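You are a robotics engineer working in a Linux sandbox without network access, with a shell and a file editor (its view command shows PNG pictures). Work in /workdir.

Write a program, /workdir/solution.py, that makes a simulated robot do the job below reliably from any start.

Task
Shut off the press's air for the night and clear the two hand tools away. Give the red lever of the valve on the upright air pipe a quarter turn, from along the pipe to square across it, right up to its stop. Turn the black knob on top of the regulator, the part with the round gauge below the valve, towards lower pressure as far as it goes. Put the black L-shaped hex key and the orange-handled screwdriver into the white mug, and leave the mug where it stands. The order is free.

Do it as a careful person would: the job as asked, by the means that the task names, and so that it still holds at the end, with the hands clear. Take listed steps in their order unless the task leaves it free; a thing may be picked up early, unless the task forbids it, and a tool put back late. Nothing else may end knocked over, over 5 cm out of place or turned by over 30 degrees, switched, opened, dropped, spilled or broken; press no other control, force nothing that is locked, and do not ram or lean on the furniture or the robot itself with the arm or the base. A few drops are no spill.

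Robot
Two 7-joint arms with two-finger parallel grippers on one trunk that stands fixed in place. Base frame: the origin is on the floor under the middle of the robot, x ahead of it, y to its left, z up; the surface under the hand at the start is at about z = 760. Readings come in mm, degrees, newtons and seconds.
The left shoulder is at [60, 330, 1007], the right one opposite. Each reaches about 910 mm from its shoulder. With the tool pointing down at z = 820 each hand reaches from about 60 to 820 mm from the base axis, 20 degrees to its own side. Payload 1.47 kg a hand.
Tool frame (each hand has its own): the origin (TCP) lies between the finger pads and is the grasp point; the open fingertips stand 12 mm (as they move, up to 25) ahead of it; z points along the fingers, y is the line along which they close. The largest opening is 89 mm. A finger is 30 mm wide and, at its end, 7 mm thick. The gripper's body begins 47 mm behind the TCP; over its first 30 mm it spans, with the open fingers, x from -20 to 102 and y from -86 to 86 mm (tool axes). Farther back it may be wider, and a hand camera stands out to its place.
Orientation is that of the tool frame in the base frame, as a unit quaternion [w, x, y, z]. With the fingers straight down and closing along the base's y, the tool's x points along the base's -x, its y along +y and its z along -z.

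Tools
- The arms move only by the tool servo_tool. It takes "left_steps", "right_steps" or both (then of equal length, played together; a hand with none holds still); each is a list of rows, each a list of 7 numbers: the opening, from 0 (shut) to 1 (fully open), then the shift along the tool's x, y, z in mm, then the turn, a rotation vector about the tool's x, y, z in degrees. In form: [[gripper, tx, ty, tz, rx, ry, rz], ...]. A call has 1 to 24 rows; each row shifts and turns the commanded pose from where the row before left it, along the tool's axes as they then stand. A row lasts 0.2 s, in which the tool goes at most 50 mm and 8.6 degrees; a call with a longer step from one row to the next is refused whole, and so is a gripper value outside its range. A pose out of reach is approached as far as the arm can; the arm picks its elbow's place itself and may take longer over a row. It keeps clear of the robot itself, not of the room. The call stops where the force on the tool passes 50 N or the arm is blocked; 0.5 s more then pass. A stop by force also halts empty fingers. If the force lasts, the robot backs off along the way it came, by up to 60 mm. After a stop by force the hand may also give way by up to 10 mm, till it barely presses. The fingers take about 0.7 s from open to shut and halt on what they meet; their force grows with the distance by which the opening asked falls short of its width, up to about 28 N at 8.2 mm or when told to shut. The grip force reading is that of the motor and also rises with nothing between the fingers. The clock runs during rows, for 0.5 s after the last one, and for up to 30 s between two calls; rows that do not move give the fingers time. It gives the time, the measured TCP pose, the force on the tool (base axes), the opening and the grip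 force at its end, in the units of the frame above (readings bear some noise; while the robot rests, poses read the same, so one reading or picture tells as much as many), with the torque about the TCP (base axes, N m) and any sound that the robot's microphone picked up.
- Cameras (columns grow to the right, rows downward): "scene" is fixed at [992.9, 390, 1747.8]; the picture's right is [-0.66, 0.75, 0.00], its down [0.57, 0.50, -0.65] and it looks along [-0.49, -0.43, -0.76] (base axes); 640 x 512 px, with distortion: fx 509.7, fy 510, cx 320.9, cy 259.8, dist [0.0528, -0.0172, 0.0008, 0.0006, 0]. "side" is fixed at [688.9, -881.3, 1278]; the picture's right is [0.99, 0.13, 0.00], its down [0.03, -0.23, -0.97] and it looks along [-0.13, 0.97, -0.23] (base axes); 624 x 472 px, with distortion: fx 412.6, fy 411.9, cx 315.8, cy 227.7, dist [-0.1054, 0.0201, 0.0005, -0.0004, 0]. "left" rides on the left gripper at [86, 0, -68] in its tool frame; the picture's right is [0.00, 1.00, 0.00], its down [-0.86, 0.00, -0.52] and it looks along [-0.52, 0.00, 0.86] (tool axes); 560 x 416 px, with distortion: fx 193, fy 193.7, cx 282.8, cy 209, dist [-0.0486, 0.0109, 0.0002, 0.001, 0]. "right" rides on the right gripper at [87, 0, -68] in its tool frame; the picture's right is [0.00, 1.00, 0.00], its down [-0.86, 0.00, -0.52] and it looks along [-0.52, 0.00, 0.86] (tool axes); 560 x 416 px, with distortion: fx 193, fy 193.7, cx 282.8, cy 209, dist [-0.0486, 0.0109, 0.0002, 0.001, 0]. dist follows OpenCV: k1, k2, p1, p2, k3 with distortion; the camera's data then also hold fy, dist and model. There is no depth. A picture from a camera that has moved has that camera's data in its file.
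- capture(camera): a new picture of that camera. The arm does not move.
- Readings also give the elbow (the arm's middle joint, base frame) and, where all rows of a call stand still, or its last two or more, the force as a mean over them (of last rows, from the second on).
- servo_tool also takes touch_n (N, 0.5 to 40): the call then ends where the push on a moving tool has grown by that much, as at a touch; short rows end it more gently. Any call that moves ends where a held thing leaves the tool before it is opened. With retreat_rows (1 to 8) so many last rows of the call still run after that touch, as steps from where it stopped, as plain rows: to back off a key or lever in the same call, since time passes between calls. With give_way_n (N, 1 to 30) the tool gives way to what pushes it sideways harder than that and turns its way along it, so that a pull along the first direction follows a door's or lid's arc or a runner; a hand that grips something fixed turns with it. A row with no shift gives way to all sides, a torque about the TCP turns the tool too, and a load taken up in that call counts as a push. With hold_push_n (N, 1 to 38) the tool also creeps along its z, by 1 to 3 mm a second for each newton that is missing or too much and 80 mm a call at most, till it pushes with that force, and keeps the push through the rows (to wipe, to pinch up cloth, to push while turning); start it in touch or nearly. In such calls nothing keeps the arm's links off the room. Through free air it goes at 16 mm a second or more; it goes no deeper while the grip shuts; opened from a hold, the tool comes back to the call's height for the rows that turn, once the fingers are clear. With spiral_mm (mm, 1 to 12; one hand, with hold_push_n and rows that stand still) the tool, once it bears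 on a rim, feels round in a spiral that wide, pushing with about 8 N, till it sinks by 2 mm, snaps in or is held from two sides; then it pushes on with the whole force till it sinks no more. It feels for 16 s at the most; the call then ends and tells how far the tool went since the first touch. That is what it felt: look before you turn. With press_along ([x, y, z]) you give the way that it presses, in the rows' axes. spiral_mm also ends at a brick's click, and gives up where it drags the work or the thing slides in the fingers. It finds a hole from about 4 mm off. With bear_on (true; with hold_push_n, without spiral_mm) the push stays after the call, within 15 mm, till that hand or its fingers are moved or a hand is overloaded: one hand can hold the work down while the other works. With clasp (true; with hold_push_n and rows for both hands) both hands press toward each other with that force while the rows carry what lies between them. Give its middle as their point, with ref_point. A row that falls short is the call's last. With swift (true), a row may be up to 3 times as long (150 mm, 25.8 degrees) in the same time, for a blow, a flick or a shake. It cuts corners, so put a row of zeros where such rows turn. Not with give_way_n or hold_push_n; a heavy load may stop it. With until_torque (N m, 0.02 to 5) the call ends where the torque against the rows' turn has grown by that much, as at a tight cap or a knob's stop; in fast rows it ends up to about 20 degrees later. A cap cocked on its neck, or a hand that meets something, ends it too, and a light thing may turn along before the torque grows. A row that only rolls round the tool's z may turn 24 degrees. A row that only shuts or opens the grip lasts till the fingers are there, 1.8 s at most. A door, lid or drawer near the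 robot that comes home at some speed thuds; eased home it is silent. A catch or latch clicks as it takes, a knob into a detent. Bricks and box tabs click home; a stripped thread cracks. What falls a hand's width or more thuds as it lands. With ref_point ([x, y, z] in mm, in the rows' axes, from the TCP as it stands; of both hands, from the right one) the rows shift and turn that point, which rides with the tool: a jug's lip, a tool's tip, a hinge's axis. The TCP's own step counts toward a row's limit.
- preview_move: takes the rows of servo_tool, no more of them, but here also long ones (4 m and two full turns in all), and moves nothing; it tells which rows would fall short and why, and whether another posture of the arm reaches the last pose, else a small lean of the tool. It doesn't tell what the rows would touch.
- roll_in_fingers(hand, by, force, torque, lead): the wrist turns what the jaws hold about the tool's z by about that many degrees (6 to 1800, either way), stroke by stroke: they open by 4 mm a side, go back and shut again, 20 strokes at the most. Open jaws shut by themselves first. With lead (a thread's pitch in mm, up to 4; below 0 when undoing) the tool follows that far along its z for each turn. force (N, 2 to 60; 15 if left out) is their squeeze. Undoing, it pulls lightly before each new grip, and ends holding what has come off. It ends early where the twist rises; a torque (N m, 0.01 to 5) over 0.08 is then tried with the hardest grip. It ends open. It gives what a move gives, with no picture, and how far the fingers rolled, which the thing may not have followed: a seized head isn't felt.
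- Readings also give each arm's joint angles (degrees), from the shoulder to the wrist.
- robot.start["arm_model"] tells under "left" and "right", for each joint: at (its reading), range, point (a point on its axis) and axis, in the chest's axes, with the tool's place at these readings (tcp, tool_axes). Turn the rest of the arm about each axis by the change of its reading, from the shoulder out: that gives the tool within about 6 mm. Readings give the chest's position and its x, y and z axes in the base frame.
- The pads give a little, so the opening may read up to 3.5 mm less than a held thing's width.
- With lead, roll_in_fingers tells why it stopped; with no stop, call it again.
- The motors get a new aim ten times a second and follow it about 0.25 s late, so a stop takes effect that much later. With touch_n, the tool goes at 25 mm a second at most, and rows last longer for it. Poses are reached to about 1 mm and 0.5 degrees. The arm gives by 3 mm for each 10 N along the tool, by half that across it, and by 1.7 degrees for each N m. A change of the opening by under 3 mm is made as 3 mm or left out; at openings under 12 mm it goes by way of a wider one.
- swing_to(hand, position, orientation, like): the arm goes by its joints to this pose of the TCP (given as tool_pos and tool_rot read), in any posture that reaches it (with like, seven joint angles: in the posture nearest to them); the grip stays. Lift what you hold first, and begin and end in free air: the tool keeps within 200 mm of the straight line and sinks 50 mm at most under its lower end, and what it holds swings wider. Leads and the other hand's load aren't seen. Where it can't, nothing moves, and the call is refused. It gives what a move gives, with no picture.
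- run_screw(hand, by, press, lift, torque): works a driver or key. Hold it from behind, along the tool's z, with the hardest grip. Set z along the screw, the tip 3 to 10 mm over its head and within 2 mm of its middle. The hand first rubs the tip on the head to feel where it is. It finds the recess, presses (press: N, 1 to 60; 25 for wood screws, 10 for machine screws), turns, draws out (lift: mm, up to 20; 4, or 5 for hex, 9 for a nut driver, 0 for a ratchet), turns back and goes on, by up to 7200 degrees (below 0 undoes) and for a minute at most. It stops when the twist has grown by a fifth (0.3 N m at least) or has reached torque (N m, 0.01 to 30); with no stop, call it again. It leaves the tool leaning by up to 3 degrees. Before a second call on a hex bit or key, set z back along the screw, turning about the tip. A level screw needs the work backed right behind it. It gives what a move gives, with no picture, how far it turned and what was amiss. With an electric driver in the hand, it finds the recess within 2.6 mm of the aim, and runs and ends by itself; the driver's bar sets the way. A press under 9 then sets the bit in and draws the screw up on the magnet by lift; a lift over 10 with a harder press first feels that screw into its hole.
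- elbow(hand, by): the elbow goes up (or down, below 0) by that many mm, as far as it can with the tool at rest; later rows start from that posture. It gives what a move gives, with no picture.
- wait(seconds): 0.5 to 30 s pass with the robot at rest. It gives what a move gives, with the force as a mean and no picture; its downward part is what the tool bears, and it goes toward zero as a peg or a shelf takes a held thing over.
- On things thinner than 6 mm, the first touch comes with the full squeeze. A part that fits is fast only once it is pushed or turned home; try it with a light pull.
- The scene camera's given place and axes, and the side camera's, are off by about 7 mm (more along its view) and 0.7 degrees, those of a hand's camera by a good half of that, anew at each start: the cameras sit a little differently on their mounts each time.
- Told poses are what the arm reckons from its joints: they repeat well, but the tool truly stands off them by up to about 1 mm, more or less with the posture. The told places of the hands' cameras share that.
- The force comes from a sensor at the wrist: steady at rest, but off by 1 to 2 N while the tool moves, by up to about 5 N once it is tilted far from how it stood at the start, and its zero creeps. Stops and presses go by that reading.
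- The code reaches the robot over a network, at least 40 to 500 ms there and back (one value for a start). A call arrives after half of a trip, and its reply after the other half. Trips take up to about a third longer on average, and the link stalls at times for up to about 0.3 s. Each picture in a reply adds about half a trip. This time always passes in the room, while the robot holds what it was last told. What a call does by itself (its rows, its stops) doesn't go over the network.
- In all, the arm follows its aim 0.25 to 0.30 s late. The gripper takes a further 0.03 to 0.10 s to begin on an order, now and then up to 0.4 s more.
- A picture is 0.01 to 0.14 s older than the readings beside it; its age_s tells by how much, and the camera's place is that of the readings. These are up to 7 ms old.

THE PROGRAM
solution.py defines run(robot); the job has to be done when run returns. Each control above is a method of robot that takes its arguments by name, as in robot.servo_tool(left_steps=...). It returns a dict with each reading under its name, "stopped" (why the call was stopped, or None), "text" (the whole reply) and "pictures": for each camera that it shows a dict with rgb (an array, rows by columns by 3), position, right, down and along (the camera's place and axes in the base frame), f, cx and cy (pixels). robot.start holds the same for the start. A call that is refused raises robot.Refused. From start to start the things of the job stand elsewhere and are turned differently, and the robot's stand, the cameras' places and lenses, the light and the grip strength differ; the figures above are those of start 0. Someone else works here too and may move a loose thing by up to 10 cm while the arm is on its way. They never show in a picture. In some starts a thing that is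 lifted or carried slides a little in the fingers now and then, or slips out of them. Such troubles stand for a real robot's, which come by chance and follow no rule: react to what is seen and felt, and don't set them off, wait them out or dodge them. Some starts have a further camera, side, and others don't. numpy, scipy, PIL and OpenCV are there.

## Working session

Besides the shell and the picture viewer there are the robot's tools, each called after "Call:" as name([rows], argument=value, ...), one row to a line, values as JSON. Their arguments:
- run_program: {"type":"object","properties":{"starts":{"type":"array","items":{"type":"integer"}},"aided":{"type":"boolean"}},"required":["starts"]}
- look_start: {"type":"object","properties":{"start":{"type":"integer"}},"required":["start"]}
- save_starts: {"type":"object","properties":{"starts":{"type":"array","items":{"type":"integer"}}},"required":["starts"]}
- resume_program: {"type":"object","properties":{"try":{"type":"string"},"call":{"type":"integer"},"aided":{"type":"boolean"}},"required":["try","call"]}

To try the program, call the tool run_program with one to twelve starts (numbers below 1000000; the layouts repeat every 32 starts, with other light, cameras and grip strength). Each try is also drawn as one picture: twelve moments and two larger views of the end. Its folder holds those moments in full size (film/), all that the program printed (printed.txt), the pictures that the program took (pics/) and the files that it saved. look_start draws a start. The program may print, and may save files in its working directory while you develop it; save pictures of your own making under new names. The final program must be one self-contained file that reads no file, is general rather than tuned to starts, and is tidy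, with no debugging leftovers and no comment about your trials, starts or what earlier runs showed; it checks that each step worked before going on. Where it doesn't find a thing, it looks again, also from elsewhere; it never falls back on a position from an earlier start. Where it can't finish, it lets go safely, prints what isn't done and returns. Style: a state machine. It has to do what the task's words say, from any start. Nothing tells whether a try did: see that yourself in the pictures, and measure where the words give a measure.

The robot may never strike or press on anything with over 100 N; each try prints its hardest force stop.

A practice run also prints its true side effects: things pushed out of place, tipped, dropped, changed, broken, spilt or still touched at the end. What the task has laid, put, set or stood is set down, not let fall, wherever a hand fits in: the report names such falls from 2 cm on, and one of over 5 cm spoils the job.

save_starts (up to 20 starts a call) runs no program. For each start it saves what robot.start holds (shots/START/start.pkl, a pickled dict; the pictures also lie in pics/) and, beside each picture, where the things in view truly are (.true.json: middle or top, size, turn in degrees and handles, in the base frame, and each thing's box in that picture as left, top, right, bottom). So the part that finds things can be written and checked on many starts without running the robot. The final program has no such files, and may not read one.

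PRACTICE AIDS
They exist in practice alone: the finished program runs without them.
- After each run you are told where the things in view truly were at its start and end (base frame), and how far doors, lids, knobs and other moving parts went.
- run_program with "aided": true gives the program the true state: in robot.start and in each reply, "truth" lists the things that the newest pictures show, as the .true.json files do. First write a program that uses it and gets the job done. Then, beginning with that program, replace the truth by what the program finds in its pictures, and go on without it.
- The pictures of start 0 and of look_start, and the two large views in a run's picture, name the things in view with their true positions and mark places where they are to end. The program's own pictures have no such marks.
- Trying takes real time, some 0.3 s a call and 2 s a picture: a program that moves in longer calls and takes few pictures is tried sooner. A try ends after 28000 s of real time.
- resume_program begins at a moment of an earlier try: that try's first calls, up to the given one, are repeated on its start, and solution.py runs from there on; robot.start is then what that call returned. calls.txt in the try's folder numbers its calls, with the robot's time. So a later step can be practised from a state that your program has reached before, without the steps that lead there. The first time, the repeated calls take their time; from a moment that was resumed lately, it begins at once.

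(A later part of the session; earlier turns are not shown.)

Call:
run_program(starts=[1,2,11,17,23,25], aided=true)

```text
start 1: the program ran to its end; ended at 228 s after 153 calls; force stops 0; side effects: none; picture: runs/012_start1/film.png
truly, at the start (base frame, mm): red air valve middle [821.0, 50.0, 1179.0], turned to 0.0 degrees (shut 90.0, open 0.0); pressure knob middle [850.0, -45.0, 971.0], turned to 200.0 degrees (shut 0.0, open 320.0); hex key middle [553.0, 134.0, 762.0], turned 70.0 degrees; mug middle [379.0, -103.0, 807.0], turned -153.0 degrees; cross screwdriver middle [676.0, -200.0, 775.0], turned -40.0 degrees
truly, at the end (base frame, mm): red air valve middle [821.0, 104.0, 1125.0], turned to 90.0 degrees (shut 90.0, open 0.0); pressure knob middle [850.0, -45.0, 971.0], turned to 0.0 degrees (shut 0.0, open 320.0); hex key middle [391.0, -100.0, 814.0], turned 51.0 degrees; mug middle [379.0, -103.0, 807.0], turned -153.0 degrees; cross screwdriver middle [378.0, -91.0, 857.0], turned -21.0 degrees
truly, parts that move: red air valve turns from 90 (shut) to 0 (open) degrees: 0 at the start, 0 to 90 on the way, 90 at the end; pressure knob turns from 0 (shut) to 320 (open) degrees: 200 at the start, -0 to 200 on the way, 0 at the end; gauge needle turns from 0 (shut) to 270 (open) degrees: 135 at the start, 1.1 to 135 on the way, 1.1 at the end
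 over | left [401.6, -99.5, 972.1] F [0.2, 0.9, -0.4] T [0.01, 0.04, 0.0] w 6.0 27.0  
   inhand over [-43.2  14.6  22.2] want [-42.   15.3  22.4] handle [-33.7   0.1  22.2] 71
      moved hex key [388.0, -91.0, 826.0] 39.0 71
t=168 inside [-0.5  0.2 -0. ] | left [403.2, -97.9, 873.9] F [0.2, 0.6, -0.5] T [0.02, 0.04, -0.02] w 6.0 26.8  
   inhand inside [-42.   15.2  22. ] want [-42.   15.3  22.4] handle [-32.6  -0.6  21.9] 71
      moved hex key [391.0, -100.0, 814.0] 51.0 78
t=170 released | left [403.1, -97.9, 874.2] F [0.0, 0.9, -0.5] T [-0.02, 0.05, 0.04] w 12.8 0.0  
PUT {'name': 'hex key', 'centre': [391.0, -100.0, 814.0], 'size': [95.0, 36.0, 5.0], 'yaw': 51.0, 'tilt': 78, 'foot_top_z': [764.0, 864.0], 'handles': [[391.0, -117.0, 820.0]]} {'name': 'mug', 'centre': [379.0, -103.0, 807.0], 'size': [116.0, 78.0, 95.0], 'yaw': -153.0, 'tilt': 0, 'foot_top_z': [760.0, 855.0], 'handles': [[331.0, -128.0, 815.0]]}
t=195 down [-0.1 -0.  -0.1] | right [632.3, -163.4, 787.5] F [-0.2, 0.2, -0.2] T [-0.03, -0.02, 0.0] w 55.6 0.0  
t=197 shut | right [632.0, -163.6, 787.5] F [-0.1, 0.1, -0.3] T [0.02, -0.02, 0.01] w 33.2 28.0  
      moved cross screwdriver [676.0, -200.0, 896.0] -40.0 0
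t=199 lifted | right [631.9, -163.3, 908.1] F [-0.2, -0.2, -1.1] T [0.04, -0.01, 0.0] w 33.2 27.7  
   inhand lifted [-57.4   0.2  12.1] want [-57.    0.   14.6] handle [-0.5 -0.4 13.1] 0
      moved cross screwdriver [348.0, -78.0, 972.0] -19.0 61
t=202 over | right [332.5, -72.5, 1028.0] F [-0.1, -0.5, -1.2] T [0.03, 0.03, -0.03] w 33.2 27.7  
   inhand over [-56.9   0.1  13. ] want [-57.    0.   14.6] handle [-0.7 -0.3 13.1] 61
      moved cross screwdriver [379.0, -89.0, 861.0] -20.0 61
t=209 inside [-1.6  0.3 -0.8] | right [362.5, -82.9, 916.9] F [-0.1, -0.4, -0.5] T [-0.03, -0.05, -0.01] w 33.2 27.4 stopped in row 4 (right hand): the force on the tool changed by as muc 
   inhand inside [-57.4  -0.   12. ] want [-57.    0.   14.6] handle [-0.5  0.1 13.1] 61
      moved cross screwdriver [378.0, -91.0, 857.0] -21.0 56
t=210 released | right [362.4, -82.9, 917.0] F [-0.2, -0.3, -0.1] T [0.01, -0.01, -0.01] w 52.4 0.0  
PUT {'name': 'cross screwdriver', 'centre': [378.0, -91.0, 857.0], 'size': [204.0, 34.0, 31.0], 'yaw': -21.0, 'tilt': 56, 'foot_top_z': [763.0, 951.0], 'handles': [[347.0, -79.0, 903.0]]} {'name': 'mug', 'centre': [379.0, -103.0, 807.0], 'size': [116.0, 78.0, 95.0], 'yaw': -153.0, 'tilt': 0, 'foot_top_z': [760.0, 855.0], 'handles': [[331.0, -128.0, 815.0]]}

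start 2: the program ran to its end; ended at 272 s after 161 calls; force stops 0; side effects: none; picture: runs/012_start2/film.png
truly, at the start (base frame, mm): red air valve middle [871.0, 200.0, 1179.0], turned to 0.0 degrees (shut 90.0, open 0.0); pressure knob middle [900.0, 105.0, 971.0], turned to 200.0 degrees (shut 0.0, open 320.0); hex key middle [808.0, 79.0, 762.0], turned -82.0 degrees; mug middle [353.0, 142.0, 807.0], turned -61.0 degrees; cross screwdriver middle [669.0, 43.0, 775.0], turned 17.0 degrees
truly, at the end (base frame, mm): red air valve middle [871.0, 254.0, 1125.0], turned to 90.0 degrees (shut 90.0, open 0.0); pressure knob middle [900.0, 105.0, 971.0], turned to 0.0 degrees (shut 0.0, open 320.0); hex key middle [343.0, 172.0, 811.0], turned -57.0 degrees; mug middle [353.0, 142.0, 807.0], turned -61.0 degrees; cross screwdriver middle [331.0, 146.0, 857.0], turned 41.0 degrees
truly, parts that move: red air valve turns from 90 (shut) to 0 (open) degrees: 0 at the start, 0 to 90 on the way, 90 at the end; pressure knob turns from 0 (shut) to 320 (open) degrees: 200 at the start, -0 to 200 on the way, 0 at the end; gauge needle turns from 0 (shut) to 270 (open) degrees: 135 at the start, 1.1 to 135 on the way, 1.1 at the end
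7] F [-0.1, -0.6, 0.3] T [0.02, -0.05, -0.1] w 12.8 0.1  
PUT {'name': 'hex key', 'centre': [337.0, 166.0, 813.0], 'size': [95.0, 36.0, 5.0], 'yaw': -25.0, 'tilt': 73, 'foot_top_z': [765.0, 861.0], 'handles': [[322.0, 158.0, 820.0]]} {'name': 'mug', 'centre': [353.0, 142.0, 807.0], 'size': [116.0, 78.0, 95.0], 'yaw': -61.0, 'tilt': 0, 'foot_top_z': [760.0, 855.0], 'handles': [[379.0, 96.0, 815.0]]}
t=223 down [ 0.2 -0.4  0.3] | left [598.4, 17.5, 791.8] F [0.1, 0.2, 0.2] T [-0.04, 0.02, -0.02] w 56.0 0.0  
t=225 shut | left [598.2, 17.4, 792.0] F [0.1, -0.1, 0.1] T [0.01, 0.03, 0.01] w 33.5 27.8  
      moved cross screwdriver [641.0, 55.0, 775.0] 37.0 0
t=226 lifted | left [597.6, 17.1, 878.0] F [0.2, 0.1, -0.3] T [0.0, 0.01, 0.0] w 0.0 21.1 stopped in row 5 (left hand): the held thing left the tool; the comman 
   inhand lifted [ 10.5  -6.3 117.4] want [46.8 -0.  41.1] handle [-41.5  -3.3  94.3] 0
SETBACK lost
t=238 down [-0.1 -0.1 -0.2] | left [593.4, 19.1, 791.3] F [-0.1, 0.0, 0.1] T [0.0, -0.02, -0.01] w 56.0 0.0  
t=239 shut | left [593.2, 19.1, 791.4] F [-0.2, -0.1, 0.3] T [-0.02, 0.01, -0.01] w 33.5 27.3  
      moved cross screwdriver [640.0, 55.0, 895.0] 37.0 1
t=241 lifted | left [592.2, 19.0, 911.2] F [0.0, -0.1, -0.9] T [-0.02, 0.03, -0.01] w 33.5 27.8  
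   inhand lifted [48.1 -0.1 39.2] want [46.8 -0.  41.1] handle [-3.5  0.1 16.2] 1
      moved cross screwdriver [305.0, 126.0, 970.0] 39.0 61
t=245 over | left [293.6, 115.8, 1030.5] F [0.3, -0.3, -0.8] T [0.04, 0.04, -0.04] w 33.5 27.4  
   inhand over [48.  -0.8 38.4] want [46.8 -0.  41.1] handle [-4.2 -0.8 16.3] 61
      moved hex key [343.0, 173.0, 811.0] -57.0 67
      moved cross screwdriver [330.0, 147.0, 861.0] 39.0 61
t=253 inside [-1.5 -1.2 -0.9] | left [318.7, 136.9, 921.0] F [0.0, -0.1, -0.3] T [0.04, -0.05, -0.01] w 33.5 28.1 stopped in row 4 (left hand): the force on the tool changed by as much 
   inhand inside [47.9 -0.8 39.2] want [46.8 -0.  41.1] handle [-3.5 -0.2 16.3] 61
      moved cross screwdriver [331.0, 146.0, 857.0] 41.0 55
t=254 released | left [318.8, 136.8, 921.1] F [0.0, -0.2, 0.0] T [0.02, 0.0, -0.02] w 51.6 0.2  
PUT {'name': 'cross screwdriver', 'centre': [331.0, 146.0, 857.0], 'size': [204.0, 34.0, 31.0], 'yaw': 41.0, 'tilt': 55, 'foot_top_z': [763.0, 950.0], 'handles': [[306.0, 124.0, 902.0]]} {'name': 'mug', 'centre': [353.0, 142.0, 807.0], 'size': [116.0, 78.0, 95.0], 'yaw': -61.0, 'tilt': 0, 'foot_top_z': [760.0, 855.0], 'handles': [[379.0, 96.0, 815.0]]}

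start 11: the program ran to its end; ended at 279 s after 182 calls; force stops 0; side effects: none; picture: runs/012_start11/film.png
truly, at the start (base frame, mm): red air valve middle [821.0, 250.0, 1179.0], turned to 0.0 degrees (shut 90.0, open 0.0); pressure knob middle [850.0, 155.0, 971.0], turned to 200.0 degrees (shut 0.0, open 320.0); hex key middle [689.0, -53.0, 762.0], turned -167.0 degrees; mug middle [271.0, 169.0, 807.0], turned -135.0 degrees; cross screwdriver middle [806.0, 12.0, 775.0], turned 105.0 degrees
truly, at the end (base frame, mm): red air valve middle [821.0, 304.0, 1125.0], turned to 90.0 degrees (shut 90.0, open 0.0); pressure knob middle [850.0, 155.0, 971.0], turned to 0.1 degrees (shut 0.0, open 320.0); hex key middle [276.0, 189.0, 812.0], turned -7.0 degrees; mug middle [271.0, 169.0, 807.0], turned -135.0 degrees; cross screwdriver middle [807.0, 12.0, 775.0], turned 101.0 degrees
truly, parts that move: red air valve turns from 90 (shut) to 0 (open) degrees: 0 at the start, 0 to 90 on the way, 90 at the end; pressure knob turns from 0 (shut) to 320 (open) degrees: 200 at the start, -0 to 200 on the way, 0.1 at the end; gauge needle turns from 0 (shut) to 270 (open) degrees: 135 at the start, 1.1 to 135 on the way, 1.1 at the end
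.0, 855.0], 'handles': [[234.0, 131.0, 815.0]]}
t=186 down [ 0.  -0.7  0.2] | left [777.3, 86.4, 790.7] F [-0.3, 0.1, 0.2] T [-0.04, -0.05, -0.01] w 19.6 0.0  
t=187 shut | left [777.2, 86.4, 790.7] F [-0.1, 0.1, 0.2] T [-0.03, -0.03, 0.01] w 0.0 22.3  
t=192 slid | left [522.8, 140.1, 794.5] F [-0.2, 0.3, 0.1] T [-0.06, -0.04, -0.01] w 0.0 22.7  
fetched {'name': 'cross screwdriver', 'centre': [807.0, 12.0, 775.0], 'size': [204.0, 34.0, 31.0], 'yaw': 104.0, 'tilt': 0, 'foot_top_z': [760.0, 791.0], 'handles': [[821.0, -43.0, 775.0]]}
t=205 down [-0.2  0.1  0.7] | left [779.4, 87.7, 791.2] F [-0.1, 0.1, 0.3] T [-0.04, -0.02, 0.0] w 20.4 0.1  
t=206 shut | left [779.3, 87.6, 791.3] F [0.0, 0.0, 0.5] T [-0.02, 0.01, 0.01] w 0.0 20.6  
t=211 slid | left [525.0, 141.8, 793.3] F [-0.2, 0.3, 0.1] T [-0.07, -0.03, -0.02] w 0.0 20.3  
fetched {'name': 'cross screwdriver', 'centre': [807.0, 12.0, 775.0], 'size': [204.0, 34.0, 31.0], 'yaw': 104.0, 'tilt': 0, 'foot_top_z': [760.0, 791.0], 'handles': [[821.0, -43.0, 775.0]]}
t=224 down [-0.3 -0.2  0.6] | left [779.3, 87.4, 791.1] F [0.0, 0.1, 0.1] T [-0.04, -0.01, 0.01] w 19.6 0.0  
t=225 shut | left [779.2, 87.2, 790.9] F [-0.3, 0.2, 0.1] T [-0.05, -0.05, -0.01] w 0.0 22.7  
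t=230 slid | left [524.8, 141.1, 793.3] F [0.0, 0.1, 0.1] T [-0.03, -0.01, 0.0] w 0.0 22.6  
fetched {'name': 'cross screwdriver', 'centre': [807.0, 12.0, 775.0], 'size': [204.0, 34.0, 31.0], 'yaw': 103.0, 'tilt': 0, 'foot_top_z': [760.0, 791.0], 'handles': [[820.0, -43.0, 775.0]]}
t=244 down [-0.5  0.4  0.3] | left [780.4, 88.4, 790.8] F [-0.2, 0.3, 0.0] T [-0.05, -0.05, -0.01] w 20.4 0.2  
t=245 shut | left [780.3, 88.3, 790.7] F [-0.2, 0.4, 0.4] T [-0.08, -0.02, -0.02] w 0.0 20.1  
t=250 slid | left [526.9, 142.9, 792.8] F [0.2, 0.4, 0.1] T [-0.07, 0.01, -0.02] w 0.0 20.4  
fetched {'name': 'cross screwdriver', 'centre': [807.0, 12.0, 775.0], 'size': [204.0, 34.0, 31.0], 'yaw': 102.0, 'tilt': 0, 'foot_top_z': [760.0, 791.0], 'handles': [[819.0, -43.0, 775.0]]}
t=264 down [-0.  -0.4  0.7] | left [782.2, 88.1, 791.2] F [-0.3, 0.3, 0.4] T [-0.06, -0.03, -0.02] w 20.4 0.1  
t=265 shut | left [782.1, 88.1, 791.1] F [-0.1, 0.3, 0.3] T [-0.06, -0.01, -0.01] w 0.0 20.4  
t=270 slid | left [528.0, 141.7, 793.4] F [-0.3, 0.3, 0.2] T [-0.06, -0.05, -0.02] w 0.0 20.8  
fetched {'name': 'cross screwdriver', 'centre': [807.0, 12.0, 775.0], 'size': [204.0, 34.0, 31.0], 'yaw': 101.0, 'tilt': 0, 'foot_top_z': [760.0, 791.0], 'handles': [[818.0, -43.0, 775.0]]}

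start 17: the program ran to its end; ended at 222 s after 151 calls; force stops 0; side effects: none; picture: runs/012_start17/film.png
truly, at the start (base frame, mm): red air valve middle [871.0, 300.0, 1179.0], turned to 0.0 degrees (shut 90.0, open 0.0); pressure knob middle [900.0, 205.0, 971.0], turned to 200.0 degrees (shut 0.0, open 320.0); hex key middle [901.0, 136.0, 762.0], turned -141.0 degrees; mug middle [467.0, 247.0, 807.0], turned 17.0 degrees; cross screwdriver middle [629.0, 216.0, 775.0], turned -53.0 degrees
truly, at the end (base frame, mm): red air valve middle [871.0, 354.0, 1125.0], turned to 90.0 degrees (shut 90.0, open 0.0); pressure knob middle [900.0, 205.0, 971.0], turned to -0.0 degrees (shut 0.0, open 320.0); hex key middle [453.0, 250.0, 813.0], turned -91.0 degrees; mug middle [467.0, 247.0, 807.0], turned 17.0 degrees; cross screwdriver middle [453.0, 259.0, 858.0], turned -84.0 degrees
truly, parts that move: red air valve turns from 90 (shut) to 0 (open) degrees: 0 at the start, 0 to 90 on the way, 90 at the end; pressure knob turns from 0 (shut) to 320 (open) degrees: 200 at the start, 0 to 200 on the way, -0 at the end; gauge needle turns from 0 (shut) to 270 (open) degrees: 135 at the start, 1.1 to 135 on the way, 1.1 at the end
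 [456.0, 249.0, 922.0] -81.0 71
t=169 over | left [442.7, 240.0, 970.8] F [1.1, 0.2, -0.7] T [0.05, 0.05, 0.18] w 6.0 26.3  
   inhand over [-43.9  14.6  22.3] want [-42.   15.3  22.4] handle [-34.6  -0.2  21.7] 71
      moved hex key [456.0, 247.0, 825.0] -81.0 71
t=174 inside [ 0.6  1.3 -0.4] | left [442.7, 237.5, 873.5] F [1.1, 0.3, -0.8] T [0.07, 0.06, 0.17] w 6.0 27.2  
   inhand inside [-43.5  14.7  22.6] want [-42.   15.3  22.4] handle [-34.2  -0.1  22.1] 71
      moved hex key [453.0, 250.0, 813.0] -90.0 74
t=176 released | left [442.7, 237.5, 873.6] F [1.2, 0.3, -0.6] T [0.08, 0.06, 0.18] w 12.8 0.1  
PUT {'name': 'hex key', 'centre': [453.0, 250.0, 813.0], 'size': [95.0, 36.0, 5.0], 'yaw': -90.0, 'tilt': 74, 'foot_top_z': [765.0, 862.0], 'handles': [[440.0, 261.0, 820.0]]} {'name': 'mug', 'centre': [467.0, 247.0, 807.0], 'size': [116.0, 78.0, 95.0], 'yaw': 17.0, 'tilt': 0, 'foot_top_z': [760.0, 855.0], 'handles': [[518.0, 263.0, 815.0]]}
t=194 down [-0.2 -0.1 -0.1] | left [594.5, 261.4, 787.5] F [0.1, -0.2, -0.4] T [0.02, 0.0, 0.01] w 55.5 0.1  
t=196 shut | left [594.4, 261.4, 787.6] F [0.0, -0.5, -0.2] T [0.06, -0.01, 0.01] w 33.5 27.7  
      moved cross screwdriver [630.0, 215.0, 896.0] -53.0 0
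t=199 lifted | left [595.3, 261.1, 908.0] F [0.2, 0.1, -1.0] T [0.0, 0.05, 0.01] w 33.2 27.5  
   inhand lifted [-57.7   0.1  11.9] want [-57.    0.   14.6] handle [-1.3 -0.1 13. ] 0
      moved cross screwdriver [441.0, 291.0, 971.0] -80.0 61
t=202 over | left [437.7, 307.8, 1027.2] F [1.4, 0.9, -1.6] T [0.05, 0.09, 0.2] w 33.2 27.0  
   inhand over [-58.3   0.5  13. ] want [-57.    0.   14.6] handle [-1.2  0.1 12.5] 61
      moved cross screwdriver [446.0, 259.0, 861.0] -80.0 60
t=209 inside [-0.5  1.5 -0.4] | left [443.0, 276.0, 917.3] F [0.9, 0.3, -1.3] T [0.05, 0.06, 0.13] w 33.2 27.9 stopped in row 4 (left hand): the force on the tool changed by as much 
   inhand inside [-56.7   0.1  12.1] want [-57.    0.   14.6] handle [-0.9 -0.  13.3] 60
      moved cross screwdriver [452.0, 259.0, 858.0] -84.0 56
t=210 released | left [443.2, 276.1, 917.4] F [1.1, 0.2, -0.4] T [0.05, 0.06, 0.13] w 52.4 0.2  
PUT {'name': 'cross screwdriver', 'centre': [453.0, 259.0, 858.0], 'size': [204.0, 34.0, 31.0], 'yaw': -84.0, 'tilt': 56, 'foot_top_z': [763.0, 952.0], 'handles': [[449.0, 291.0, 904.0]]} {'name': 'mug', 'centre': [467.0, 247.0, 807.0], 'size': [116.0, 78.0, 95.0], 'yaw': 17.0, 'tilt': 0, 'foot_top_z': [760.0, 855.0], 'handles': [[518.0, 263.0, 815.0]]}

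start 23: the program ran to its end; ended at 267 s after 161 calls; force stops 0; side effects: none; picture: runs/012_start23/film.png
truly, at the start (base frame, mm): red air valve middle [821.0, 50.0, 1179.0], turned to 0.0 degrees (shut 90.0, open 0.0); pressure knob middle [850.0, -45.0, 971.0], turned to 200.0 degrees (shut 0.0, open 320.0); hex key middle [661.0, 161.0, 762.0], turned -117.0 degrees; mug middle [381.0, 12.0, 807.0], turned -153.0 degrees; cross screwdriver middle [748.0, -88.0, 775.0], turned -151.0 degrees
truly, at the end (base frame, mm): red air valve middle [821.0, 104.0, 1125.0], turned to 90.0 degrees (shut 90.0, open 0.0); pressure knob middle [850.0, -45.0, 971.0], turned to -0.0 degrees (shut 0.0, open 320.0); hex key middle [406.0, 30.0, 811.0], turned -98.0 degrees; mug middle [381.0, 12.0, 807.0], turned -153.0 degrees; cross screwdriver middle [389.0, 36.0, 857.0], turned -60.0 degrees
truly, parts that move: red air valve turns from 90 (shut) to 0 (open) degrees: 0 at the start, 0 to 90 on the way, 90 at the end; pressure knob turns from 0 (shut) to 320 (open) degrees: 200 at the start, -0 to 200 on the way, -0 at the end; gauge needle turns from 0 (shut) to 270 (open) degrees: 135 at the start, 1.1 to 135 on the way, 1.1 at the end
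1, 0.01, -0.04] w 12.8 0.0  
PUT {'name': 'hex key', 'centre': [406.0, 30.0, 811.0], 'size': [95.0, 36.0, 5.0], 'yaw': -98.0, 'tilt': 68, 'foot_top_z': [765.0, 858.0], 'handles': [[392.0, 38.0, 819.0]]} {'name': 'mug', 'centre': [381.0, 12.0, 807.0], 'size': [116.0, 78.0, 95.0], 'yaw': -153.0, 'tilt': 0, 'foot_top_z': [760.0, 855.0], 'handles': [[334.0, -13.0, 815.0]]}
t=212 down [-0.5 -0.5 -0.3] | right [682.4, -124.6, 788.7] F [-0.5, 0.8, -0.6] T [-0.1, -0.09, -0.02] w 19.6 0.1  
t=214 shut | right [682.7, -124.2, 788.9] F [-0.1, 0.6, -0.7] T [-0.03, -0.05, 0.0] w 6.0 27.5  
      moved cross screwdriver [600.0, -194.0, 777.0] -151.0 5
t=218 slid | right [536.0, -229.7, 791.0] F [-0.5, 0.6, -1.2] T [-0.09, -0.01, -0.02] w 6.0 27.0  
fetched {'name': 'cross screwdriver', 'centre': [601.0, -195.0, 775.0], 'size': [204.0, 34.0, 31.0], 'yaw': -151.0, 'tilt': 0, 'foot_top_z': [760.0, 791.0], 'handles': [[651.0, -168.0, 775.0]]}
t=232 down [-0.1  0.1 -0.1] | right [650.7, -167.3, 787.5] F [-0.3, 0.3, -0.5] T [-0.04, -0.04, 0.02] w 56.0 0.0  
t=233 shut | right [650.8, -167.5, 787.7] F [-0.1, -0.1, -0.3] T [-0.02, -0.08, 0.01] w 33.2 28.0  
      moved cross screwdriver [602.0, -196.0, 895.0] -151.0 3
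t=235 lifted | right [651.0, -167.4, 907.2] F [-0.2, -0.3, -1.7] T [0.06, -0.06, 0.01] w 33.2 28.1  
   inhand lifted [-56.2   0.3  12.2] want [-57.    0.   14.6] handle [-0.3  0.5 12.2] 3
      moved cross screwdriver [373.0, 64.0, 971.0] -59.0 61
t=240 over | right [363.9, 78.5, 1026.3] F [-0.8, -1.2, -1.5] T [0.19, -0.02, -0.15] w 33.2 28.1  
   inhand over [-56.7   0.6  11.9] want [-57.    0.   14.6] handle [-0.3  0.5 12.4] 61
      moved cross screwdriver [389.0, 36.0, 861.0] -59.0 61
t=247 inside [-1.4  1.5 -1.2] | right [379.4, 50.8, 916.5] F [-0.4, -1.0, -0.7] T [0.15, -0.03, -0.1] w 32.8 27.7 stopped in row 4 (right hand): the force on the tool changed by as muc 
   inhand inside [-57.1   1.   11.5] want [-57.    0.   14.6] handle [-0.5 -0.1 12.5] 61
      moved cross screwdriver [389.0, 36.0, 857.0] -60.0 55
t=249 released | right [379.3, 50.8, 916.5] F [-0.4, -1.0, -0.3] T [0.13, 0.0, -0.09] w 52.0 0.2  
PUT {'name': 'cross screwdriver', 'centre': [389.0, 36.0, 857.0], 'size': [204.0, 34.0, 31.0], 'yaw': -60.0, 'tilt': 55, 'foot_top_z': [764.0, 950.0], 'handles': [[372.0, 64.0, 903.0]]} {'name': 'mug', 'centre': [381.0, 12.0, 807.0], 'size': [116.0, 78.0, 95.0], 'yaw': -153.0, 'tilt': 0, 'foot_top_z': [760.0, 855.0], 'handles': [[334.0, -13.0, 815.0]]}

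start 25: the program ran to its end; ended at 69 s after 44 calls; force stops 0; side effects: air valve is still touched; picture: runs/012_start25/film.png
truly, at the start (base frame, mm): red air valve middle [871.0, 0.0, 1179.0], turned to 0.0 degrees (shut 90.0, open 0.0); pressure knob middle [900.0, -95.0, 971.0], turned to 200.0 degrees (shut 0.0, open 320.0); hex key middle [621.0, -80.0, 762.0], turned 109.0 degrees; mug middle [348.0, -75.0, 807.0], turned -32.0 degrees; cross screwdriver middle [816.0, -189.0, 775.0], turned 53.0 degrees
truly, at the end (base frame, mm): red air valve middle [871.0, 54.0, 1125.0], turned to 90.0 degrees (shut 90.0, open 0.0); pressure knob middle [900.0, -95.0, 971.0], turned to 200.0 degrees (shut 0.0, open 320.0); hex key middle [621.0, -80.0, 762.0], turned 109.0 degrees; mug middle [348.0, -75.0, 807.0], turned -32.0 degrees; cross screwdriver middle [816.0, -189.0, 775.0], turned 53.0 degrees
truly, parts that move: red air valve turns from 90 (shut) to 0 (open) degrees: 0 at the start, 0 to 90 on the way, 90 at the end; pressure knob turns from 0 (shut) to 320 (open) degrees: 200 at the start, 200 to 200 on the way, 200 at the end; gauge needle turns from 0 (shut) to 270 (open) degrees: 135 at the start, 135 to 135 on the way, 135 at the end
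      moved hex key [621.0, -80.0, 762.0] 109.0 0
      moved mug [348.0, -75.0, 807.0] -32.0 0
      moved cross screwdriver [816.0, -189.0, 775.0] 53.0 0
t=56 beside 78 1 | left [856.9, -23.5, 1203.3] F [-0.2, -0.2, 0.0] T [0.02, -0.02, 0.03] w 0.0 22.3  
t=57 arc 16.0 2.0 20.6 | left [849.9, -13.8, 1206.7] F [2.0, -24.3, 1.4] T [0.1, -0.1, -0.37] w 0.0 22.6  
t=58 arc 18.0 15.5 23.9 | left [847.4, 6.7, 1205.7] F [-2.4, -24.6, 4.6] T [0.03, -0.23, -0.37] w 0.0 22.5  
t=59 arc 31.5 32.0 23.1 | left [846.5, 29.2, 1200.7] F [-2.0, -21.8, 7.1] T [0.17, -0.4, -0.33] w 0.0 22.4  
t=61 arc 48.0 46.5 24.5 | left [845.6, 48.8, 1192.3] F [-5.1, -17.8, 11.9] T [0.14, -0.43, -0.25] w 0.0 22.4  
t=62 arc 62.5 60.5 26.8 | left [845.3, 64.5, 1179.7] F [-6.0, -14.3, 17.1] T [0.11, -0.51, -0.19] w 0.0 22.7  
t=63 arc 76.5 75.5 27.9 | left [845.4, 76.8, 1162.4] F [-10.0, -9.1, 19.8] T [0.05, -0.61, 0.01] w 0.0 22.9  
t=65 arc 88.0 87.5 28.2 | left [845.8, 83.2, 1146.3] F [-14.2, -2.3, 21.2] T [0.09, -0.47, 0.08] w 0.0 22.7  
t=66 arc 93.5 93.5 28.2 | left [846.4, 84.8, 1138.3] F [-14.0, 0.3, 22.1] T [0.08, -0.51, 0.1] w 0.0 22.2  
t=67 arc 99.5 91.5 0 | left [846.8, 85.2, 1141.0] F [-2.0, -0.6, 2.5] T [0.02, -0.09, 0.09] w 0.0 22.9 stopped in row 2 (left hand): the arm was blocked (hand on something o 
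SETBACK the left hand fell short
```

```bash
cd /workdir; cut -c1-130 runs/012_start2/printed.txt | grep -v -e arc -e gripped | head -48; for i in 11 17 23; do echo == $i; cut -c1-130 runs/012_start$i/printed.txt | grep -e arc -e stroke -e nudge -e slid -e fetched| head -20 | tail -12; done
```

```text
      moved hex key [808.0, 79.0, 762.0] -82.0 0
      moved mug [353.0, 142.0, 807.0] -61.0 0
      moved cross screwdriver [669.0, 43.0, 775.0] 17.0 0
t=41 beside 78 1 | left [857.0, 175.9, 1202.4] F [-0.3, 0.3, -0.1] T [0.0, -0.01, -0.03] w 0.0 23.1  
LEVER 90.0
t=74 round knob 38 11 | left [890.0, 107.4, 980.8] F [-0.5, 0.0, -0.1] T [0.0, -0.03, 0.02] w 52.0 0.0  
t=79 stroke 38 | left [889.3, 97.5, 980.9] F [-1.5, -4.7, 0.0] T [0.01, 0.02, -0.2] w 32.5 28.1  
t=88 stroke 38 | left [889.3, 97.8, 980.5] F [-0.5, -4.9, -0.1] T [0.07, 0.09, -0.18] w 32.8 27.9  
t=98 stroke 38 | left [888.6, 97.5, 980.4] F [-6.5, -2.2, -0.2] T [0.08, 0.11, -0.17] w 33.2 28.3  
t=107 stroke 38 | left [888.5, 97.2, 980.6] F [-7.3, -2.7, -0.1] T [-0.03, -0.07, -0.13] w 33.2 27.9  
t=116 stroke 38 | left [889.2, 97.6, 980.2] F [-2.7, -4.6, 0.2] T [0.07, 0.1, -0.2] w 32.5 28.0  
t=125 stroke 19 | left [889.6, 101.3, 982.0] F [0.1, -1.9, -0.4] T [0.02, -0.2, 0.14] w 32.5 28.4 stopped in row 9 (left hand): th
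t=126 nudge | left [890.5, 100.5, 981.5] F [1.9, 0.9, -0.9] T [0.03, -0.17, -0.79] w 32.8 28.2  
t=131 stroke 1 | left [888.7, 106.3, 980.7] F [-0.2, -0.6, -0.1] T [-0.02, -0.01, 0.17] w 33.2 28.2 stopped in row 2 (left hand): 
t=132 nudge | left [889.3, 104.7, 980.7] F [0.9, 0.1, 0.9] T [-0.05, 0.02, -0.38] w 33.2 27.7  
KNOB 0.0
t=151 down [ 0.6  0.2 -0.6] | left [788.1, 115.3, 788.3] F [-0.3, 0.0, 0.7] T [0.01, -0.03, 0.02] w 24.0 0.1 stopped in row 8 (lef
t=152 pressed [ 1.1  0.2 -0.7] | left [788.6, 115.3, 788.2] F [-2.0, 1.5, 7.9] T [-0.02, 0.1, 0.0] w 24.4 0.9  
t=153 shut | left [788.0, 114.5, 788.1] F [-3.4, 0.9, 8.4] T [0.01, 0.14, -0.02] w 6.0 27.4  
      moved hex key [554.0, 134.0, 764.0] -77.0 1
      moved cross screwdriver [647.0, 52.0, 775.0] 35.0 0
t=159 slid | left [531.8, 168.5, 790.8] F [-0.3, 0.1, -0.3] T [0.01, -0.02, 0.02] w 6.0 26.8  
fetched {'name': 'hex key', 'centre': [554.0, 134.0, 762.0], 'size': [95.0, 36.0, 5.0], 'yaw': -77.0, 'tilt': 0, 'foot_top_z': [76
t=180 down [-0.2 -0.1  0.1] | right [529.4, 171.4, 785.0] F [-0.7, -0.5, 0.8] T [0.05, -0.04, 0.0] w 24.0 0.1 stopped in row 8 (ri
t=181 pressed [ 0.5  0.5 -0. ] | right [530.1, 172.0, 784.9] F [-3.4, -4.3, 10.0] T [-0.09, 0.13, 0.01] w 24.4 2.4  
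t=183 shut | right [529.8, 173.1, 784.4] F [-2.3, -2.4, 9.9] T [-0.06, 0.06, -0.02] w 6.0 27.3  
      moved hex key [554.0, 133.0, 883.0] -77.0 0
t=185 lifted | right [530.0, 171.9, 905.2] F [0.2, -0.3, 0.4] T [0.05, 0.01, 0.0] w 6.0 26.8  
   inhand lifted [-43.3  14.6  22.3] want [-42.   15.3  22.4] handle [-33.6  -0.6  22.2] 0
      moved hex key [343.0, 167.0, 923.0] -20.0 71
t=190 over | right [344.0, 150.3, 971.6] F [-0.2, -1.1, -0.2] T [0.06, -0.02, -0.16] w 6.0 26.6  
   inhand over [-43.9  15.2  22.1] want [-42.   15.3  22.4] handle [-34.3   0.2  22. ] 71
      moved hex key [344.0, 166.0, 825.0] -21.0 71
t=196 inside [ 0.2 -0.4 -0.5] | right [345.3, 148.9, 873.4] F [-0.1, -0.8, 0.3] T [0.02, -0.08, -0.11] w 6.0 27.3  
   inhand inside [-43.6  15.5  22.3] want [-42.   15.3  22.4] handle [-34.    0.6  22.3] 71
      moved hex key [337.0, 166.0, 813.0] -25.0 73
t=198 released | right [345.3, 148.9, 873.7] F [-0.1, -0.6, 0.3] T [0.02, -0.05, -0.1] w 12.8 0.1  
PUT {'name': 'hex key', 'centre': [337.0, 166.0, 813.0], 'size': [95.0, 36.0, 5.0], 'yaw': -25.0, 'tilt': 73, 'foot_top_z': [765.0
t=223 down [ 0.2 -0.4  0.3] | left [598.4, 17.5, 791.8] F [0.1, 0.2, 0.2] T [-0.04, 0.02, -0.02] w 56.0 0.0  
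t=225 shut | left [598.2, 17.4, 792.0] F [0.1, -0.1, 0.1] T [0.01, 0.03, 0.01] w 33.5 27.8  
      moved cross screwdriver [641.0, 55.0, 775.0] 37.0 0
t=226 lifted | left [597.6, 17.1, 878.0] F [0.2, 0.1, -0.3] T [0.0, 0.01, 0.0] w 0.0 21.1 stopped in row 5 (left hand): the held t
   inhand lifted [ 10.5  -6.3 117.4] want [46.8 -0.  41.1] handle [-41.5  -3.3  94.3] 0
SETBACK lost
t=238 down [-0.1 -0.1 -0.2] | left [593.4, 19.1, 791.3] F [-0.1, 0.0, 0.1] T [0.0, -0.02, -0.01] w 56.0 0.0  
t=239 shut | left [593.2, 19.1, 791.4] F [-0.2, -0.1, 0.3] T [-0.02, 0.01, -0.01] w 33.5 27.3  
      moved cross screwdriver [640.0, 55.0, 895.0] 37.0 1
t=241 lifted | left [592.2, 19.0, 911.2] F [0.0, -0.1, -0.9] T [-0.02, 0.03, -0.01] w 33.5 27.8  
== 11
t=65 stroke 54 | left [842.0, 149.1, 982.4] F [-3.5, 2.6, 0.5] T [-0.21, 0.3, -0.23] w 32.5 28.4  
t=75 stroke 54 | left [842.0, 149.1, 982.9] F [-3.4, 2.2, 1.1] T [-0.12, 0.03, -0.23] w 32.8 27.9  
t=84 stroke 54 | left [842.0, 148.9, 981.8] F [-1.5, 3.4, 1.4] T [-0.09, -0.05, -0.18] w 33.3 27.7  
t=95 stroke 51 | left [842.3, 149.7, 982.6] F [2.3, 0.2, 1.5] T [-0.13, -0.22, 0.05] w 32.5 27.6 stopped in row 18 (left hand): th
t=96 nudge | left [843.3, 149.6, 982.8] F [-1.8, 2.6, 2.1] T [-0.2, 0.04, -0.71] w 32.8 28.0  
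t=102 stroke 1 | left [839.9, 157.5, 983.0] F [0.8, 1.6, 1.6] T [0.0, 0.03, 0.09] w 33.3 28.1 stopped in row 2 (left hand): the to
t=103 nudge | left [840.0, 156.7, 982.7] F [4.8, 1.7, 0.7] T [-0.24, -0.2, -0.41] w 33.3 27.7  
t=131 slid | right [470.5, -32.9, 787.8] F [0.3, 0.3, -0.1] T [-0.05, 0.04, 0.01] w 5.9 27.2  
fetched {'name': 'hex key', 'centre': [512.0, -17.0, 762.0], 'size': [95.0, 36.0, 5.0], 'yaw': -167.0, 'tilt': 0, 'foot_top_z': [7
t=192 slid | left [522.8, 140.1, 794.5] F [-0.2, 0.3, 0.1] T [-0.06, -0.04, -0.01] w 0.0 22.7  
fetched {'name': 'cross screwdriver', 'centre': [807.0, 12.0, 775.0], 'size': [204.0, 34.0, 31.0], 'yaw': 104.0, 'tilt': 0, 'foot_
t=211 slid | left [525.0, 141.8, 793.3] F [-0.2, 0.3, 0.1] T [-0.07, -0.03, -0.02] w 0.0 20.3  
== 17
t=42 arc 74.5 76.0 28.2 | left [856.7, 370.1, 1160.9] F [6.5, -10.5, 24.3] T [-0.21, -0.34, 0.34] w 0.0 22.2  
t=43 arc 88.0 87.0 29.1 | left [856.6, 376.3, 1146.7] F [6.1, -4.7, 27.4] T [-0.23, -0.33, 0.35] w 0.0 22.4  
t=44 arc 93.0 87.0 0 | left [857.0, 377.6, 1147.0] F [0.1, -2.8, 0.8] T [-0.01, -0.01, 0.39] w 0.0 22.5 stopped in row 1 (left han
t=65 stroke 53 | left [891.7, 198.3, 981.0] F [-0.1, -1.0, -0.2] T [0.05, 0.14, 0.13] w 32.5 28.5  
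t=76 stroke 54 | left [891.5, 198.4, 981.2] F [-1.1, -0.1, -0.3] T [0.06, -0.01, 0.06] w 32.8 27.6  
t=87 stroke 54 | left [891.6, 198.6, 982.1] F [-2.2, 0.2, 2.5] T [0.07, -0.2, 0.21] w 33.2 28.0  
t=98 stroke 41 | left [891.1, 200.7, 981.3] F [2.9, -0.3, 0.3] T [0.18, 0.27, 0.16] w 33.2 28.1 stopped in row 15 (left hand): the
t=99 nudge | left [892.2, 200.3, 981.5] F [2.5, -0.2, -0.1] T [-0.01, -0.06, 0.26] w 32.5 28.2  
t=105 stroke 0 | left [888.7, 208.1, 980.7] F [0.5, -1.3, 0.7] T [0.16, 0.39, 0.16] w 33.2 27.5 stopped in row 2 (left hand): the 
t=106 nudge | left [888.9, 206.9, 980.5] F [3.4, -2.1, -0.1] T [0.1, 0.02, -0.25] w 33.2 27.9  
t=132 slid | left [603.0, 74.6, 789.1] F [1.3, -0.9, -0.5] T [0.08, 0.08, 0.17] w 6.4 27.1  
fetched {'name': 'hex key', 'centre': [644.0, 75.0, 762.0], 'size': [95.0, 36.0, 5.0], 'yaw': -156.0, 'tilt': 0, 'foot_top_z': [76
== 23
t=62 arc 93.5 88.0 20.7 | left [805.3, 128.6, 1146.5] F [-0.5, -1.8, 21.9] T [0.14, -0.25, 0.14] w 0.0 22.8  
t=93 stroke 38 | right [839.9, -49.7, 980.9] F [1.2, 1.7, 0.5] T [0.0, -0.02, -0.4] w 32.4 27.6  
t=102 stroke 38 | right [840.5, -49.4, 981.6] F [1.3, 1.4, 2.7] T [0.01, -0.12, -0.4] w 32.8 27.8  
t=112 stroke 38 | right [839.8, -49.5, 981.8] F [1.6, 1.3, 2.3] T [0.05, -0.14, -0.4] w 33.2 28.0  
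t=121 stroke 38 | right [840.1, -49.7, 981.4] F [0.5, 1.2, 2.7] T [-0.23, 0.03, -0.33] w 33.2 28.1  
t=130 stroke 38 | right [839.4, -49.9, 981.4] F [-2.9, 1.7, 2.0] T [-0.12, -0.16, -0.18] w 32.4 27.7  
t=138 stroke 18 | right [838.7, -45.9, 981.6] F [-0.5, 1.0, 1.0] T [-0.06, 0.28, -0.34] w 32.4 27.1 stopped in row 8 (right hand):
t=139 nudge | right [838.6, -46.9, 981.7] F [5.3, 5.1, 0.6] T [-0.14, 0.08, -0.99] w 32.8 27.9  
t=146 stroke 0 | right [839.3, -42.5, 980.8] F [2.4, 2.0, 1.1] T [-0.12, 0.12, -0.5] w 33.2 27.9 stopped in row 2 (right hand): th
t=147 nudge | right [838.5, -43.7, 980.7] F [4.8, 3.6, 1.0] T [0.1, 0.14, -0.84] w 33.2 27.8  
t=218 slid | right [536.0, -229.7, 791.0] F [-0.5, 0.6, -1.2] T [-0.09, -0.01, -0.02] w 6.0 27.0  
fetched {'name': 'cross screwdriver', 'centre': [601.0, -195.0, 775.0], 'size': [204.0, 34.0, 31.0], 'yaw': -151.0, 'tilt': 0, 'fo
```

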